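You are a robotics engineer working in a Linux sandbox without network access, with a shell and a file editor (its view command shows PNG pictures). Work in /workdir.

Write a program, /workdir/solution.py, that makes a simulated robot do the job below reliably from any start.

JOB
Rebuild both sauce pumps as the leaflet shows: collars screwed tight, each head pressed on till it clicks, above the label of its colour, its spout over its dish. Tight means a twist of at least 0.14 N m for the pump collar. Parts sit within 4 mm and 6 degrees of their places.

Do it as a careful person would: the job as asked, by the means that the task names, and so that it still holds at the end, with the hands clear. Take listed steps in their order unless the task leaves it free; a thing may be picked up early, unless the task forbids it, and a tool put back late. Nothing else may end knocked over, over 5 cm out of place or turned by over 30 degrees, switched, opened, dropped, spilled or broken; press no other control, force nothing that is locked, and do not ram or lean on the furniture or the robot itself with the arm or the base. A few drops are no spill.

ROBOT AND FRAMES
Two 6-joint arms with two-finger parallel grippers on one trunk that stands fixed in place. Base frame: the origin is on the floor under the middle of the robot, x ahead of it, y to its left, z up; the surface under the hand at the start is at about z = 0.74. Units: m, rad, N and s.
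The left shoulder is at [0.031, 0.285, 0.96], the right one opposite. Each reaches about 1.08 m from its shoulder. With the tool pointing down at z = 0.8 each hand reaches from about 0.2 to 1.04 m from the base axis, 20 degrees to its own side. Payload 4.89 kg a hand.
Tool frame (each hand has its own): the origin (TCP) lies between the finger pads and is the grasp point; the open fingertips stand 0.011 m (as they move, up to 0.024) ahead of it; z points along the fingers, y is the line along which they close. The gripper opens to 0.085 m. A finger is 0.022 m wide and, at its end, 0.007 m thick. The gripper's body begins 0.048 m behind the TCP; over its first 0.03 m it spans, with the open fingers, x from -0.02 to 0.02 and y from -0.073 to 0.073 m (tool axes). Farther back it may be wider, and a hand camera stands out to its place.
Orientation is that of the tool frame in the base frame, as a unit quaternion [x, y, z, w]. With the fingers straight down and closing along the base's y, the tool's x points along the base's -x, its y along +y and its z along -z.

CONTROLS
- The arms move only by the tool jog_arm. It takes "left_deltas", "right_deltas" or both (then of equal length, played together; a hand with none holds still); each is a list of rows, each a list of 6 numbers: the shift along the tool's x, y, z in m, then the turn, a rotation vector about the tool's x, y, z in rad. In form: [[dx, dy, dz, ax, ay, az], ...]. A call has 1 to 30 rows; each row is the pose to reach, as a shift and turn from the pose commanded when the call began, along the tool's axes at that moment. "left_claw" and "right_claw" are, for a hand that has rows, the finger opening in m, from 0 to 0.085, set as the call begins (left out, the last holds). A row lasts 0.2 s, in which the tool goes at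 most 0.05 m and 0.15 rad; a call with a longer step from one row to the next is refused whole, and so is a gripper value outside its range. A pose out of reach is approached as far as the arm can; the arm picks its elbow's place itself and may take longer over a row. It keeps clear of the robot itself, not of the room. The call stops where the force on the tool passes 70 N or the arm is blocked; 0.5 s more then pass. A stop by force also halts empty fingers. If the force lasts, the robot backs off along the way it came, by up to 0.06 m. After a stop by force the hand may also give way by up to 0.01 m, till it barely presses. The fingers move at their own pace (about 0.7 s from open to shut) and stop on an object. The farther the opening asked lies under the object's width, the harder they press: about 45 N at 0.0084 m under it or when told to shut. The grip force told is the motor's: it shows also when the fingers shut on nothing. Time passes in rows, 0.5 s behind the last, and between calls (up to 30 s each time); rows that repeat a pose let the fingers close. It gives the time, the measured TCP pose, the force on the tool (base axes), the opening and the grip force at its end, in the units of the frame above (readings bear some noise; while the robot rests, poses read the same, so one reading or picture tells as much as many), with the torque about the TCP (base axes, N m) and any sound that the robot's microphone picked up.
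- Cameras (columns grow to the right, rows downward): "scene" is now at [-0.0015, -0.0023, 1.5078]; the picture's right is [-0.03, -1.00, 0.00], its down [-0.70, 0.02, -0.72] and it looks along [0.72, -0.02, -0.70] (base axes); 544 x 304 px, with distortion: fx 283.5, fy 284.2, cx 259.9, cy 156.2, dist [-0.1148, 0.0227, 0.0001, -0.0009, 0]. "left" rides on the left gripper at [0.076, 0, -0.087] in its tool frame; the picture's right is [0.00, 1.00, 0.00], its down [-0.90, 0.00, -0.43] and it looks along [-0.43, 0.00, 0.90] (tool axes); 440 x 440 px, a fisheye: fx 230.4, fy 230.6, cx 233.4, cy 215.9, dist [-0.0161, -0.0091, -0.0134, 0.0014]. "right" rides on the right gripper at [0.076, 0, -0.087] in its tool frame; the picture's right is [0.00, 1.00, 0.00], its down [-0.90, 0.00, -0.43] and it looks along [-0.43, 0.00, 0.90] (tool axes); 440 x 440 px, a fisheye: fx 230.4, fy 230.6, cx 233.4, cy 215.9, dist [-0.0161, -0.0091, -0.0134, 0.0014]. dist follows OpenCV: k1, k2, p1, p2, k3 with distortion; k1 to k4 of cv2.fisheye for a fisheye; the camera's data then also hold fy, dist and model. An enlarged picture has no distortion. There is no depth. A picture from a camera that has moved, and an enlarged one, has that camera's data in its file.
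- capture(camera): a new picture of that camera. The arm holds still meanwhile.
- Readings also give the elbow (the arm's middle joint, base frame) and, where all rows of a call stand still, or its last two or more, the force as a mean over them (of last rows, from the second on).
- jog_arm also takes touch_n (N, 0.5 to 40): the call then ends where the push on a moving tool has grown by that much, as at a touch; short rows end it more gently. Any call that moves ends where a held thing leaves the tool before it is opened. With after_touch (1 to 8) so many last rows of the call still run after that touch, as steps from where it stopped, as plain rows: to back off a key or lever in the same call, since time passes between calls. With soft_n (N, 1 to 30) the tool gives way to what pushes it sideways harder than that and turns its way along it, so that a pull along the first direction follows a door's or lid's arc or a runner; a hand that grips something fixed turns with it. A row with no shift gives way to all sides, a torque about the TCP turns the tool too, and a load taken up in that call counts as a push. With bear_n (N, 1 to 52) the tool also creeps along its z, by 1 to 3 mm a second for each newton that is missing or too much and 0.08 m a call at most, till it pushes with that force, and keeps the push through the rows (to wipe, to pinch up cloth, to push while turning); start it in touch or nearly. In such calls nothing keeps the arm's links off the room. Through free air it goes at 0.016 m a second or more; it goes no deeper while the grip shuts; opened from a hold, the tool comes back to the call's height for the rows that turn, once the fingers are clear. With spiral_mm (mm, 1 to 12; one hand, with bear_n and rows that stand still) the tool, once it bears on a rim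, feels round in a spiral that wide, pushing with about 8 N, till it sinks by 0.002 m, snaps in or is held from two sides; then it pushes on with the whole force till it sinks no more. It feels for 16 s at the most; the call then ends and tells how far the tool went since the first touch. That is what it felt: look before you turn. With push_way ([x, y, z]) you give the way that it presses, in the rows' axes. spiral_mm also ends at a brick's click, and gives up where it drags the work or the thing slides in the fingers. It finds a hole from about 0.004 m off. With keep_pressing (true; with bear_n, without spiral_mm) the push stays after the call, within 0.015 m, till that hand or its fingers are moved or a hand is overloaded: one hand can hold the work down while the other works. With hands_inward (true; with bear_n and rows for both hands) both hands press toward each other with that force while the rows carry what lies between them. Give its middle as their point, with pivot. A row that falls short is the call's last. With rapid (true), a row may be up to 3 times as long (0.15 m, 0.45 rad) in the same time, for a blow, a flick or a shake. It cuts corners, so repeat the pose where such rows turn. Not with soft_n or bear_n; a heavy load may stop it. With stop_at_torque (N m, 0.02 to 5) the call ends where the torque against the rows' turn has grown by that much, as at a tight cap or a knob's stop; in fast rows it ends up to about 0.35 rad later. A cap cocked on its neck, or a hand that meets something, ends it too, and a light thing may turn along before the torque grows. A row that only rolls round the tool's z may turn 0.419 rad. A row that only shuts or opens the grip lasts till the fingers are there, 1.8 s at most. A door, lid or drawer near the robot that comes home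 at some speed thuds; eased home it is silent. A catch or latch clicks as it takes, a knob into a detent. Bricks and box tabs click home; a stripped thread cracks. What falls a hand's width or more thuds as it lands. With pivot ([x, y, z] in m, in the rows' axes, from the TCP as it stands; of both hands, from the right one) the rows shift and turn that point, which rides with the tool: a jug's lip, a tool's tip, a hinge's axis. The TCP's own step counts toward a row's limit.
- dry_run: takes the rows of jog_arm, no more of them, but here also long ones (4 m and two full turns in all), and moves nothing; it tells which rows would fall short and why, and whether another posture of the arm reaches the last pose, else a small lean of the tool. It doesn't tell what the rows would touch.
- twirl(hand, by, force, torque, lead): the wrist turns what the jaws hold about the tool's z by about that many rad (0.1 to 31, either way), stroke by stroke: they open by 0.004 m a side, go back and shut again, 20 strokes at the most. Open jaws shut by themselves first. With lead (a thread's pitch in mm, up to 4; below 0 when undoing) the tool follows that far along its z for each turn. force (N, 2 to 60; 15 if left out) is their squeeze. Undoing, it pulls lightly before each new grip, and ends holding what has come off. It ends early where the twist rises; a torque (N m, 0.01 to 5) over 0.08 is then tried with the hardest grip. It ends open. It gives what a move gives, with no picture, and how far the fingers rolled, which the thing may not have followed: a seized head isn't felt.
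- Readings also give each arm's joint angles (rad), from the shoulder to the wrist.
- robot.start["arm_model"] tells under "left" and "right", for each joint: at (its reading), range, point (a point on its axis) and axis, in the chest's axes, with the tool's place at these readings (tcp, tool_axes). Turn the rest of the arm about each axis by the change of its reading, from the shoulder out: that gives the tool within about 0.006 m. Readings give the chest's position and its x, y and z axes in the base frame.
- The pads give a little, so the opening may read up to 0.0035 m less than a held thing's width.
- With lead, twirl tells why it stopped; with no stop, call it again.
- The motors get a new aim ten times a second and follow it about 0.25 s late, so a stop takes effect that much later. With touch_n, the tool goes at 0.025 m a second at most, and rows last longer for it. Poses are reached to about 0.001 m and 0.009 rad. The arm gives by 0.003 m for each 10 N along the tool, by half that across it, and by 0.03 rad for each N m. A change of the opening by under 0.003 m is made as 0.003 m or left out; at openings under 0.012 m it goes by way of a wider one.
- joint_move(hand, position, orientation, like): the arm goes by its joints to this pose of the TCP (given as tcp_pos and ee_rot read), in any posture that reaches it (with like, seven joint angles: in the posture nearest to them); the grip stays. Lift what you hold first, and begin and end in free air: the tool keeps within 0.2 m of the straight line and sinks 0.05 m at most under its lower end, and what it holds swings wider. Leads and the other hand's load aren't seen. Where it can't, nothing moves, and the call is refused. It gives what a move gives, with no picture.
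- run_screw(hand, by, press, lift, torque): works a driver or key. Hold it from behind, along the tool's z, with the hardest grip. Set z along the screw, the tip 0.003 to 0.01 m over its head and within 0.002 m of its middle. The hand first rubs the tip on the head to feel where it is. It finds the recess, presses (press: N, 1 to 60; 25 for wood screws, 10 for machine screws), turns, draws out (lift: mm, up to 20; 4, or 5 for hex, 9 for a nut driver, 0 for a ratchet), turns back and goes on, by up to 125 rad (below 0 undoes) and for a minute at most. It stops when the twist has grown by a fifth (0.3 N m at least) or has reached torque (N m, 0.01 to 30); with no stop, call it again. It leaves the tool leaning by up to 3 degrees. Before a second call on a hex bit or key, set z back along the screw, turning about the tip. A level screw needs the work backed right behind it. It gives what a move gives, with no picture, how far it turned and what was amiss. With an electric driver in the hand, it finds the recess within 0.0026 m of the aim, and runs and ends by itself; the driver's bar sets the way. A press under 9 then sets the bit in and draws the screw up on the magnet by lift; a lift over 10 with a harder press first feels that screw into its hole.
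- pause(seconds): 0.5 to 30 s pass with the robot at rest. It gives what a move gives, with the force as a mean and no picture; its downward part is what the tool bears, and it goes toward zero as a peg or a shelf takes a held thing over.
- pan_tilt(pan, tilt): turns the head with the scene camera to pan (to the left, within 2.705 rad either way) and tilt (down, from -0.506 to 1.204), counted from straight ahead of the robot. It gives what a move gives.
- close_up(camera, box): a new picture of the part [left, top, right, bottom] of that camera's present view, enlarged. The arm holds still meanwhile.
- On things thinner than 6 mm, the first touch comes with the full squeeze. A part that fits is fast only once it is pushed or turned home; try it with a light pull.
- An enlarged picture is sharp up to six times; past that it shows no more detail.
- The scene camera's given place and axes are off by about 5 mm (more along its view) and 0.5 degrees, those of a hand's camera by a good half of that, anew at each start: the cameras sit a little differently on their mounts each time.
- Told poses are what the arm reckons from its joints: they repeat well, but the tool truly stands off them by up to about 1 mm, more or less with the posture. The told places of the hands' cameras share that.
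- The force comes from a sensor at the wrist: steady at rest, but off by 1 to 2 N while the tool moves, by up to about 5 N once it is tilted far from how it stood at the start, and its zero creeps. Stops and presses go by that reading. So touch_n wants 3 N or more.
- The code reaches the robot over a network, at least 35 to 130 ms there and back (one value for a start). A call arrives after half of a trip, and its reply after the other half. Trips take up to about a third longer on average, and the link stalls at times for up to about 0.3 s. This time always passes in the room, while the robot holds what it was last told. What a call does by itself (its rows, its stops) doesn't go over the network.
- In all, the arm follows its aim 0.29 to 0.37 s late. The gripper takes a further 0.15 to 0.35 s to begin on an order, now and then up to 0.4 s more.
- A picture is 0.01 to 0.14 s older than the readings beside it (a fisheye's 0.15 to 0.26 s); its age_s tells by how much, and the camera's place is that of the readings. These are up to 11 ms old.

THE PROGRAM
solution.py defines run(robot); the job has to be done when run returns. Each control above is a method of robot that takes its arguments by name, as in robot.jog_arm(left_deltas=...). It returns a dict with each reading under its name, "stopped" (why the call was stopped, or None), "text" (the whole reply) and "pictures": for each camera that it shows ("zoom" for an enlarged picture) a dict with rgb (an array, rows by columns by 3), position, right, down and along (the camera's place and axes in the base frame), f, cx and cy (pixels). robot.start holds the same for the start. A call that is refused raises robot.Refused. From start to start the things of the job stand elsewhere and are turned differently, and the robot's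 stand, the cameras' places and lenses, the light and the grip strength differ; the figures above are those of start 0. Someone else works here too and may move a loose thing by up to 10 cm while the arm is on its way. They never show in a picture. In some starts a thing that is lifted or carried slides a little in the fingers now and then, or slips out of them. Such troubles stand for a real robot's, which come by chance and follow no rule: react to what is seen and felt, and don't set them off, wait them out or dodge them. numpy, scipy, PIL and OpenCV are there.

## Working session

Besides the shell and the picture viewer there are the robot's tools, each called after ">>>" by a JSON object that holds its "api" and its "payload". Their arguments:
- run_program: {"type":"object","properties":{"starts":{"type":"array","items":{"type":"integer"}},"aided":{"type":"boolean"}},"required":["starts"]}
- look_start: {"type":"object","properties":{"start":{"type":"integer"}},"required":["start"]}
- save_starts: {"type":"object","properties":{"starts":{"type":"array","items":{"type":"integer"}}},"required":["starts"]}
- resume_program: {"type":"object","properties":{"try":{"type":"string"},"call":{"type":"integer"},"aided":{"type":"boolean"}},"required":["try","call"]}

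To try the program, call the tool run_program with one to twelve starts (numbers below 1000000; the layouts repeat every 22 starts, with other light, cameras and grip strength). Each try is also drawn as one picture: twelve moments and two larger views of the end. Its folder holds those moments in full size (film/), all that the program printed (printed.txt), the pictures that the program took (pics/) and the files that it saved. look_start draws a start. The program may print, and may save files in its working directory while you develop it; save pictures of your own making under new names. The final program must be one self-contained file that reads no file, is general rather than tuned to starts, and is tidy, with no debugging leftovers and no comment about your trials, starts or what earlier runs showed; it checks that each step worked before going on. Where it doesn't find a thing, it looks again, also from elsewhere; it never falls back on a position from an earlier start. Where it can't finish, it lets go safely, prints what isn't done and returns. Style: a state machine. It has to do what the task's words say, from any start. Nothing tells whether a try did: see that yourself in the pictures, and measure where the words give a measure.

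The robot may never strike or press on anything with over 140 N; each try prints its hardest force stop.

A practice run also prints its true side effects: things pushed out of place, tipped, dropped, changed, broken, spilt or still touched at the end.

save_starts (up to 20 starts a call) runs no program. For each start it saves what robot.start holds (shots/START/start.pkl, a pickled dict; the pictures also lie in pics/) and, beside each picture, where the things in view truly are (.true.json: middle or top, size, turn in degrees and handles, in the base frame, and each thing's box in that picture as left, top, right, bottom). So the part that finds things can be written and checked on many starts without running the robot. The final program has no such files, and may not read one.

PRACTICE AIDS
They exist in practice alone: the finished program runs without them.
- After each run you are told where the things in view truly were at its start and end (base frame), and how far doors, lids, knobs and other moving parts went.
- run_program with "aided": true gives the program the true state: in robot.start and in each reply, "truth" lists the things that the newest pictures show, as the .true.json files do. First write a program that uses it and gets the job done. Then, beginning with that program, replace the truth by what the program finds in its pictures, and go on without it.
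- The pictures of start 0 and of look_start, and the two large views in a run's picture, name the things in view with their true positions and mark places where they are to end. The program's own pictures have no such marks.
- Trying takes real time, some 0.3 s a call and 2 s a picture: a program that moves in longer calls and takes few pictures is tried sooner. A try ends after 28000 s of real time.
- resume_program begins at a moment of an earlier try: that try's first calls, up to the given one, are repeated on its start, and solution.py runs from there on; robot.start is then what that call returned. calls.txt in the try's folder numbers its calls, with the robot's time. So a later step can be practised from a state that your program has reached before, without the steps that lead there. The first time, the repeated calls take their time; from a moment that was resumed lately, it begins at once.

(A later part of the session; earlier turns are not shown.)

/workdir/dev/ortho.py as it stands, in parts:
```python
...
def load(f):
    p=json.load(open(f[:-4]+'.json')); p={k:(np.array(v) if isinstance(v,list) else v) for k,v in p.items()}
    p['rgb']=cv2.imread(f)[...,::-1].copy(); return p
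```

```bash
cd /workdir && ls -R src dev | head -50 && cat src/a_geom.py
```

```text
dev:
base.py
ex1.py
ex2.py
ex3.py
ex4.py
ex5.py
ex6.py
mont.py
ortho.py
reach.py
rig0.py

src:
a_geom.py
import math

import cv2
import numpy as np
from scipy.spatial.transform import Rotation

MM = 0.001
UP = np.array([0.0, 0.0, 1.0])
HANDS = ("left", "right")


# ---------------------------------------------------------------------------------------------
# Rigid poses, as 4 x 4 matrices
# ---------------------------------------------------------------------------------------------

def pose(shift=(0, 0, 0), turn=(0, 0, 0)):
    out = np.eye(4)
    out[:3, :3] = cv2.Rodrigues(np.asarray(turn, float))[0]
    out[:3, 3] = shift
    return out


def frame(origin, x, y, z):
    out = np.eye(4)
    out[:3] = np.column_stack([x, y, z, origin])
    return out


def turn_x(angle):
    return pose(turn=(angle, 0, 0))


def turn_y(angle):
    return pose(turn=(0, angle, 0))


def turn_z(angle):
    return pose(turn=(0, 0, angle))


def lift(height):
    return pose((0, 0, height))


def inverse(at):
    out = np.eye(4)
    out[:3, :3] = at[:3, :3].T
    out[:3, 3] = -at[:3, 3] @ at[:3, :3]
    return out


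def place(at, points):
    return np.asarray(points, float) @ at[:3, :3].T + at[:3, 3]


def local(at, points):
    return (np.asarray(points, float) - at[:3, 3]) @ at[:3, :3]


def rotation_vector(at):
    return Rotation.from_matrix(at[:3, :3]).as_rotvec()


def length(vectors):
    return np.linalg.norm(vectors, axis=-1)


def unit(vectors):
    return vectors / (length(vectors)[..., None] + 1e-12)


def wrap(angle, period=2 * math.pi):
    return (angle + period / 2) % period - period / 2


def heading(at):
    return math.atan2(at[1, 0], at[0, 0])


def lean(at):
    return math.acos(min(1.0, max(-1.0, at[2, 2])))


def between(start, end):
    """The smallest rotation that carries one direction into another."""
    axis = np.cross(start, end)
    return pose(turn=unit(axis) * math.atan2(length(axis), np.dot(start, end)))


def turned_about(point, turn):
    return pose(point) @ turn @ pose(-np.asarray(point))


POINTING_DOWN = turn_y(math.pi)


# ---------------------------------------------------------------------------------------------
# Arm kinematics
# ---------------------------------------------------------------------------------------------

class Kinematics:
    """Closed-form inverse kinematics, elbow up. The left arm is the right one's mirror image."""

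    def __init__(self, model, chest):
        point, axis = np.array(model["point"]), np.array(model["axis"])
        self.mirror = np.array([1.0, math.copysign(1.0, axis[0, 2]), 1.0])
        self.base = point[0] + chest
        self.range = np.array(model["range"])[[0, 1, 3, 4, 5, 6]]
        self.upper = length(np.cross(point[3] - point[1], axis[1]))
        self.fore = length(np.cross(point[4] - point[3], axis[1]))
        self.link = abs((point[6] - point[5]) @ axis[5])
        self.offset = abs((point[5] - point[0]) @ axis[1])
        self.hand = abs((np.array(model["tcp"]) - point[5]) @ axis[6])

    def solve(self, tool):
        """Joint angles and the wrist's two bends for a tool pose, or None out of reach."""
        m = self.mirror
        x, z = tool[:3, 0] * m, tool[:3, 2] * m
        wx, wy, wz = (tool[:3, 3] - self.base) * m - self.hand * z
        radius = math.hypot(wx, wy)
        if radius < 2 * self.offset:
            return None
        pan = math.atan2(wy, wx) - math.asin(self.offset / radius)
        c, s = math.cos(pan), math.sin(pan)
        bend = math.acos(min(1.0, max(-1.0, c * z[1] - s * z[0])))
        pitch = math.atan2(-c * z[0] - s * z[1], -z[2])
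        link = np.array([c * math.cos(pitch), s * math.cos(pitch), -math.sin(pitch)])
        out = c * wx + s * wy - self.link * math.cos(pitch)
        up = wz - self.link * link[2]
        cosine = (out ** 2 + up ** 2 - self.upper ** 2 - self.fore ** 2) / (2 * self.upper * self.fore)
        if abs(cosine) > 1:
            return None
        elbow = math.acos(cosine)
        raised = math.atan2(out, up) - math.atan2(self.fore * math.sin(elbow), self.upper + self.fore * cosine)
        across = (link[1] * z[2] - link[2] * z[1], link[2] * z[0] - link[0] * z[2], link[0] * z[1] - link[1] * z[0])
        roll = math.atan2(x @ across, -x @ link)
        return np.array([pan, raised, elbow, raised + elbow - pitch, bend, roll])

    def reaches(self, tool, elbow=0.25):
        joints = self.solve(tool)
        return (joints is not None and joints[2] >= elbow and 0.5 < joints[4] < math.pi - 0.5
                and bool(np.all((joints > self.range[:, 0] + 0.08) & (joints < self.range[:, 1] - 0.08))))
```

```bash
cd /workdir && cat dev/rig0.py dev/ex6.py lay.py dev/ortho.py dev/mont.py
```

```text
import time,pickle
CAMERA_PITCH = math.asin(0.43)
MOUNT = pose((0.076,0,-0.087))@frame((0,0,0),(0,1,0),(-math.cos(CAMERA_PITCH),0,-0.43),(-0.43,0,math.cos(CAMERA_PITCH)))
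class Rig0:
    def __init__(s,robot):
        s.robot=robot; s.reading=robot.start
        s.kin={h:Kinematics(robot.start['arm_model'][h],np.array(robot.start['chest position'])) for h in HANDS}
        s.aim={h:s.tool(h) for h in HANDS}; s.out=[]
    def tool(s,h):
        T=np.eye(4);T[:3,:3]=Rotation.from_quat(s.reading[h+'_ee_rot']).as_matrix();T[:3,3]=s.reading[h+'_tcp_pos'];return T
    def line(s,h,a,b,step,astep):
        k=s.kin[h]; sw=between(a[:3,2],b[:3,2]); tv=rotation_vector(sw)
        c=sw@a; c[:3,3]=b[:3,3]
        j0=k.solve(a)[5]; roll=(k.solve(b)[5]-(j0+wrap(k.solve(c)[5]-j0)))*k.mirror[1]
        n=max(1,math.ceil(max(length(b[:3,3]-a[:3,3])/step,math.hypot(length(tv),roll)/astep)))
        out=[]
        for t in np.arange(1,n+1)/n:
            c=pose(turn=tv*t)@a@turn_z(roll*t); c[:3,3]=a[:3,3]*(1-t)+b[:3,3]*t; out.append(c)
        return out
    def move(s,goals,step=0.045,astep=0.14,hold=1,claw=None,**kw):
        P={h:s.line(h,s.aim[h],g,step,astep) for h,g in goals.items()}
        n=max(map(len,P.values()))+hold
        for i in range(0,n,30):
            a={}
            for h,p in P.items():
                p=(p+[p[-1]]*n)[i:min(n,i+30)]
                a[h+'_deltas']=[[float(v) for v in np.r_[d[:3,3],rotation_vector(d)]] for d in (inverse(s.aim[h])@q for q in p)]
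                s.aim[h]=p[-1]
                if claw is not None: a[h+'_claw']=claw
            s.reading=s.robot.jog_arm(**a,**kw)
            if s.reading['stopped'] or 'reach' in s.reading['text']: print('!!',s.reading['stopped'],[l[:150] for l in s.reading['text'].split('\n') if 'reach' in l])
        return s.reading
    def err(s,h):
        d=inverse(s.aim[h])@s.tool(h); return np.round(d[:3,3]*1000,1),np.round(rotation_vector(d)*1000,1)
    def zoom(s,h,P,rad,name,box=None):
        if box is None:
            p=local(s.tool(h)@MOUNT,P); c=s.robot.start['pictures'][h]
            r=math.hypot(p[0],p[1]); t=math.atan2(r,p[2]); u=np.array([c['cx'],c['cy']])+c['f']*t*p[:2]/(r+1e-9)
            w=c['f']*math.atan(rad/length(p))*0.9
            box=[float(np.clip(v,0,440)) for v in (u[0]-w,u[1]-w,u[0]+w,u[1]+w)]
        r=s.robot.close_up(camera=h,box=box)
        z=r['pictures']['zoom']; z.update(name=name,hand=h,box=box,tool=s.tool(h),opening=s.reading[h+'_grip_width'],truth=r.get('truth'))
        s.out.append(z)
def look_pose(target,distance,azimuth,slant,ahead=math.radians(15)):
    base=pose(target)@turn_z(azimuth)
    cam=place(base,[-distance*math.sin(slant),0,distance*math.cos(slant)])
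    T=turn_z(azimuth)@turn_y(-(slant+ahead-CAMERA_PITCH))@POINTING_DOWN
    T[:3,3]=cam-T[:3,:3]@MOUNT[:3,3]
    return T
def run(robot):
    t0=time.time()
    g=Rig0(robot)
    def fingers():
        for h in HANDS:
            g.zoom(h,None,0,'fingerL',[85,235,205,355]); g.zoom(h,None,0,'fingerR',[260,235,380,355]); g.zoom(h,None,0,'fingers',[110,230,355,435])
    ys=[0.62,0.44,0.26,0.08]
    stops=[(0.69,0.39,10,y) for y in ys]+[(0.99,0.44,30,y) for y in ys[::-1]]
    for i,(x,d,sl,y) in enumerate(stops):
        P={'left':np.array([x,y,0.74]),'right':np.array([x,y-0.70,0.74])}
        g.move({h:look_pose(P[h],d,0,math.radians(sl)) for h in HANDS},step=0.07,astep=0.25,rapid=True)
        for h in HANDS: g.zoom(h,P[h],0.21,'survey')
        if i==1: fingers()
    if ROLL:
        T=[t for z in g.out for t in z['truth'] if t['name'] in('drip dish','pump collar')]
        for h,sg in(('left',1),('right',-1)):
            o='right' if h=='left' else 'left'
            g.move({o:pose((0.55,-sg*0.6,1.1))@POINTING_DOWN},step=0.07,astep=0.25,rapid=True)
            t=min(T,key=lambda t:length(np.array(t['centre'][:2])-[0.62,sg*0.25]))
            c=np.array(t['centre'])+[0,0,0.008]
            g.move({h:pose((c[0],c[1],1.05))@POINTING_DOWN},step=0.07,astep=0.25,rapid=True)
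            for z,yaws in((1.05,(0,-2.1,2.1)),(0.90,(2.1,0,-2.1))):
                for yaw in yaws:
                    g.move({h:pose((c[0],c[1],z))@turn_z(yaw)@POINTING_DOWN},step=0.07,astep=0.4,rapid=True,hold=2)
                    g.zoom(h,c,0.045,'roll '+t['name'])
            g.move({h:pose((c[0]-0.03,c[1]+0.09,0.95))@POINTING_DOWN},step=0.07,astep=0.4,rapid=True,hold=2)
            g.zoom(h,c,0.045,'roll '+t['name'])
            g.move({h:pose((c[0]-0.03,c[1]-0.09,0.95))@POINTING_DOWN},step=0.07,astep=0.4,rapid=True,hold=2)
            g.zoom(h,c,0.045,'roll '+t['name'])
            g.move({h:pose((c[0],c[1],1.05))@POINTING_DOWN},step=0.07,astep=0.25,rapid=True)
            allt={(t['name'],tuple(t['centre'])):t for z in g.out for t in z['truth']}
            for t in sorted(allt.values(),key=lambda t:t['centre'][0]):
                c=np.array(t['centre'])
                if c[1]*sg<0 or (c[1]==0 and sg<0): continue
                rad=max(t['size'])*0.55+0.015
                dist=max(0.24,rad*2.0)
                d=c-g.kin[h].base; az=math.atan2(d[1],d[0])
                for sl in range(20,70,5):
                    L=look_pose(c,dist,az,math.radians(sl),math.radians(5))
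                    L[2,3]=max(L[2,3],0.91)
                    if g.kin[h].reaches(L,0.4): break
                g.move({h:L},step=0.07,astep=0.3,rapid=True,hold=2)
                g.zoom(h,c,rad,'close '+t['name']); g.out[-1]['target']=t
            g.move({h:pose((0.6,sg*0.4,1.05))@POINTING_DOWN},step=0.07,astep=0.25,rapid=True)
    print('wall',round(time.time()-t0))
    pickle.dump(g.out,open('views.pkl','wb'))
import json,glob,sys
def things(i):
    out={}
    for c in ['scene','left','right']:
        for t in json.load(open(f'/workdir/shots/{i}/pics/000_{c}.true.json'))['things']:
            out[(t['name'],tuple(t['centre']))]=t
    return list(out.values())
if __name__=='__main__':
  from collections import defaultdict
  D=defaultdict(list)
  for i in range(20):
    T=things(i)
    for t in T: D[t['name']].append((i,t))
  for n,L in D.items():
    print(n,len(L), set(tuple(t['size']) for i,t in L), set(k for i,t in L for k in t))
    import numpy as np
    C=np.array([t['centre'] for i,t in L]); print('   range',C.min(0),C.max(0))
    if 'stand' in n or 'head' in n:
        for i,t in L: print('    ',i,t['centre'],t['yaw'],t['tilt'],t['foot_top_z'])
    else:
        for i,t in L:
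            if t['tilt']>0 or t['foot_top_z'][0]>0.741: print('    ',i,t['centre'],t['yaw'],t['tilt'],t['foot_top_z'])
import sys; sys.path.insert(0,'/workdir/dev')
from base import *
def ortho(pic,o,ex,ey,xr,yr,res,grid=0.01):
    xs=np.arange(xr[0],xr[1],res); ys=np.arange(yr[1],yr[0],-res)
    X,Y=np.meshgrid(xs,ys)
    P=np.array(o)+X[...,None]*np.array(ex)+Y[...,None]*np.array(ey)
    u=project(pic,P).astype(np.float32)
    im=cv2.remap(np.ascontiguousarray(pic['rgb']),u[...,0],u[...,1],cv2.INTER_CUBIC)
    ov=im.copy()
    for k in range(int(np.ceil(xr[0]/grid)),int(xr[1]/grid)+1):
        c=int(round((k*grid-xr[0])/res)); cv2.line(ov,(c,0),(c,len(ys)),(255,255,0) if k%5==0 else (0,255,255),1)
    for k in range(int(np.ceil(yr[0]/grid)),int(yr[1]/grid)+1):
        c=int(round((yr[1]-k*grid)/res)); cv2.line(ov,(0,c),(len(xs),c),(255,255,0) if k%5==0 else (0,255,255),1)
    im=cv2.addWeighted(im,0.78,ov,0.22,0)
    for k in range(int(np.ceil(xr[0]/grid)),int(xr[1]/grid)+1):
        if k%2==0: cv2.putText(im,str(int(round(k*grid*1000))),(int((k*grid-xr[0])/res)-8,10),0,0.33,(255,0,0),1)
    for k in range(int(np.ceil(yr[0]/grid)),int(yr[1]/grid)+1):
        if k%2==0: cv2.putText(im,str(int(round(k*grid*1000))),(0,int((yr[1]-k*grid)/res)+3),0,0.33,(255,0,0),1)
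    return im
def save(ims,name='/workdir/pics/m.png',cols=None):
    cols=cols or len(ims)
    h=max(i.shape[0] for i in ims); w=max(i.shape[1] for i in ims)
    W=np.zeros((h*((len(ims)+cols-1)//cols),w*cols,3),np.uint8)
    for j,i in enumerate(ims): W[(j//cols)*h:(j//cols)*h+i.shape[0],(j%cols)*w:(j%cols)*w+i.shape[1]]=i
    cv2.imwrite(name,W[...,::-1])
import json
def load(f):
    p=json.load(open(f[:-4]+'.json')); p={k:(np.array(v) if isinstance(v,list) else v) for k,v in p.items()}
    p['rgb']=cv2.imread(f)[...,::-1].copy(); return p
import sys
from PIL import Image, ImageDraw
def mont(files,out,cols=3,size=None):
    ims=[Image.open(f).convert('RGB') for f in files]
    if size: ims=[i.resize((size,int(size*i.size[1]/i.size[0])),Image.LANCZOS) for i in ims]
    w=max(i.size[0] for i in ims);h=max(i.size[1] for i in ims)
    W=Image.new('RGB',(w*min(cols,len(ims)),h*((len(ims)+cols-1)//cols)))
    for j,im in enumerate(ims):
        ImageDraw.Draw(im).text((2,2),files[j].split('/')[-1][:-4],fill=(255,255,0))
        W.paste(im,((j%cols)*w,(j//cols)*h))
    W.save(out)
if __name__=='__main__':
    mont(sys.argv[3:],'/workdir/pics/m.png',int(sys.argv[1]),int(sys.argv[2]))
```

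View /workdir/start0/pics/000_scene.png

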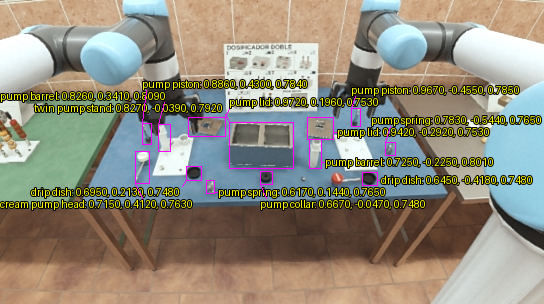

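```bash
cd /workdir && cat > dev/v.py <<'E'
import pickle,glob,numpy as np,cv2,sys
def views(i):
    f=glob.glob(f'/workdir/runs/01[01]_start{i}/views.pkl')[0]
    V=pickle.load(open(f,'rb'))
    for z in V:
        for k in ('position','right','down','along'): z[k]=np.array(z[k],float)
    return V
def save(ims,name='/workdir/pics/m.png',cols=None,size=None):
    cols=cols or len(ims)
    if size: ims=[cv2.resize(np.ascontiguousarray(i),(size,int(size*i.shape[0]/i.shape[1])),interpolation=cv2.INTER_AREA if size<i.shape[1] else cv2.INTER_CUBIC) for i in ims]
    h=max(i.shape[0] for i in ims); w=max(i.shape[1] for i in ims)
    W=np.zeros((h*((len(ims)+cols-1)//cols),w*cols,3),np.uint8)
    for j,i in enumerate(ims): W[(j//cols)*h:(j//cols)*h+i.shape[0],(j%cols)*w:(j%cols)*w+i.shape[1]]=i
    cv2.imwrite(name,W[...,::-1])
E
python -c "
import sys; sys.path.insert(0,'dev')
from v import *
V=views(2)
for z in V[:12]: print(z['name'],z['hand'],z['rgb'].shape,round(z['f'],1),round(z['cx'],1),round(z['cy'],1),np.round(z['along'],3),np.round(z['box']), [k for k in z if k not in ('rgb','name','hand','f','cx','cy','along','box')] if z is V[0] else '')
S=[z for z in V if z['name']=='survey']
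o=[8+6,8+4,8+2,8+0,15,13,11,9,0,2,4,6,1,3,5,7]
save([S[i]['rgb'] for i in [14,12,10,8,15,13,11,9,0,2,4,6,1,3,5,7]],cols=4,size=400)
"
```

```text
survey left (440, 440, 3) 360.7 220.5 358.3 [ 0.423 -0.001 -0.906] [131.  53. 336. 258.] ['position', 'right', 'down', 'age_s', 'tool', 'opening', 'truth']
survey right (440, 440, 3) 360.7 220.3 359.1 [ 0.424 -0.001 -0.906] [131.  53. 336. 258.] 
survey left (440, 440, 3) 360.2 221.1 359.4 [ 0.424 -0.    -0.906] [131.  53. 335. 258.] 
survey right (440, 440, 3) 360.5 220.9 359.5 [ 0.423  0.    -0.906] [131.  53. 335. 258.] 
fingerL left (440, 440, 3) 545.2 507.5 -40.7 [ 0.424 -0.001 -0.906] [ 85 235 205 355] 
fingerR left (440, 440, 3) 551.9 -64.5 -42.3 [ 0.424 -0.001 -0.906] [260 235 380 355] 
fingers left (440, 440, 3) 102.6 219.8 219.8 [ 0.424 -0.001 -0.906] [110 230 355 435] 
fingerL right (440, 440, 3) 545.2 507.5 -40.7 [ 0.423 -0.    -0.906] [ 85 235 205 355] 
fingerR right (440, 440, 3) 551.9 -64.5 -42.3 [ 0.423 -0.    -0.906] [260 235 380 355] 
fingers right (440, 440, 3) 102.6 219.8 219.8 [ 0.423 -0.    -0.906] [110 230 355 435] 
survey left (440, 440, 3) 360.2 220.5 359.7 [ 0.424 -0.    -0.906] [131.  53. 336. 257.] 
survey right (440, 440, 3) 360.5 220.6 359.5 [ 0.423  0.    -0.906] [131.  53. 335. 258.] 
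```

View /workdir/pics/m.png

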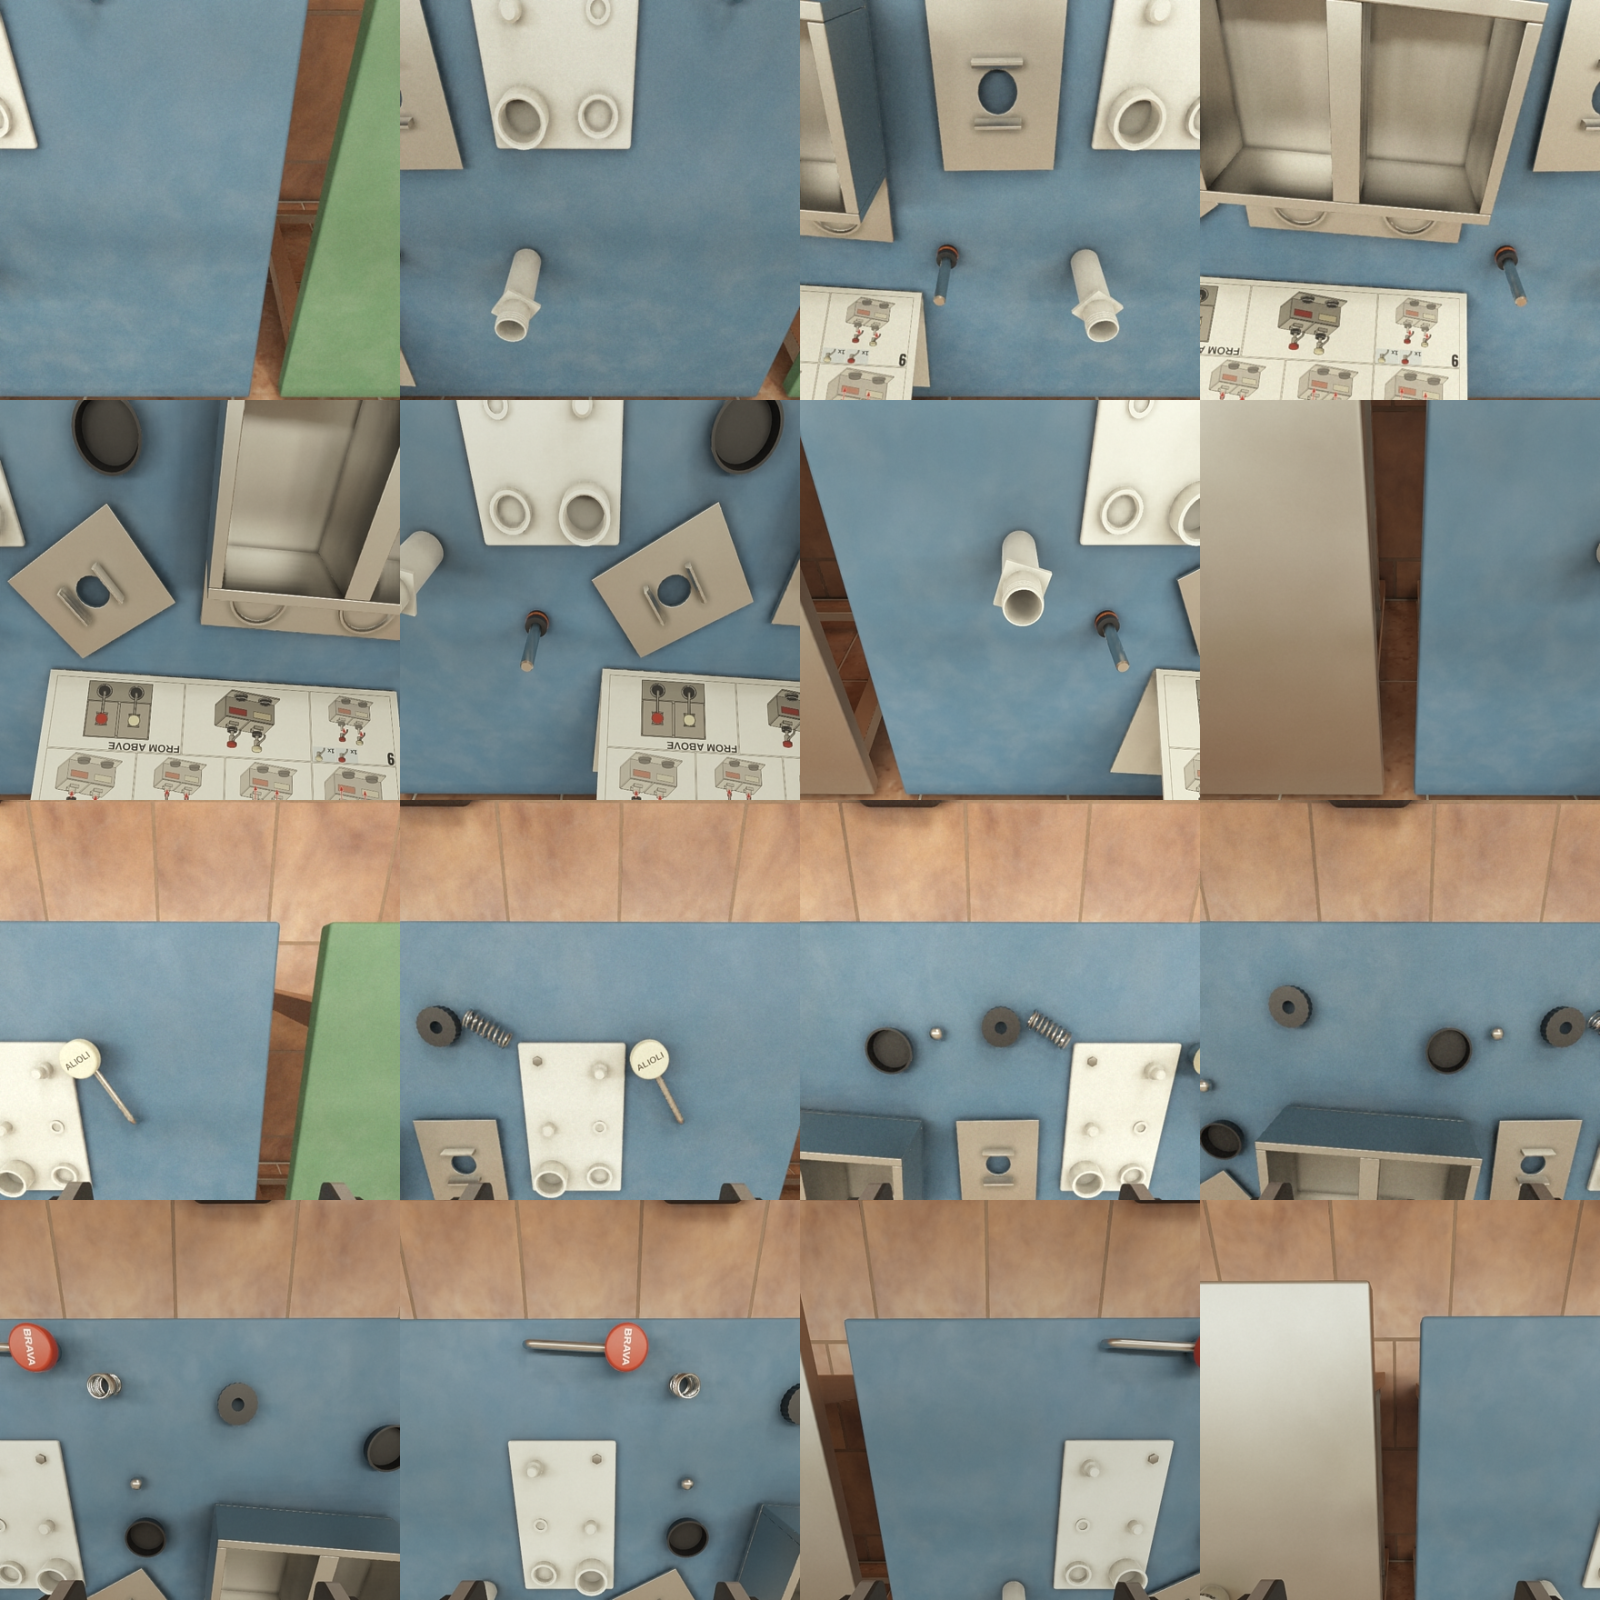

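```bash
cd /workdir; python -c "
import sys; sys.path.insert(0,'dev')
from v import *
ims=[]
for i in (0,3,7):
  V=views(i)
  ims+=[z['rgb'] for z in V if z['name'].startswith('finger') and z['hand']=='right']
  ims+=[z['rgb'] for z in V if z['name'].startswith('roll')][4:5]
save(ims,cols=4,size=400)
V=views(7)
save([z['rgb'] for z in V if z['name'].startswith('close')],name='pics/n.png',cols=5,size=330)
print([z['name'][6:] for z in V if z['name'].startswith('close')])
"
```

```text
['pump barrel', 'drip dish', 'cream pump head', 'pump collar', 'valve ball', 'pump lid', 'pump spring', 'pump piston', 'pump spring', 'pump barrel', 'pump piston', 'drip dish', 'twin pump stand', 'pump lid', 'pump collar', 'valve ball', 'red pump head']
```

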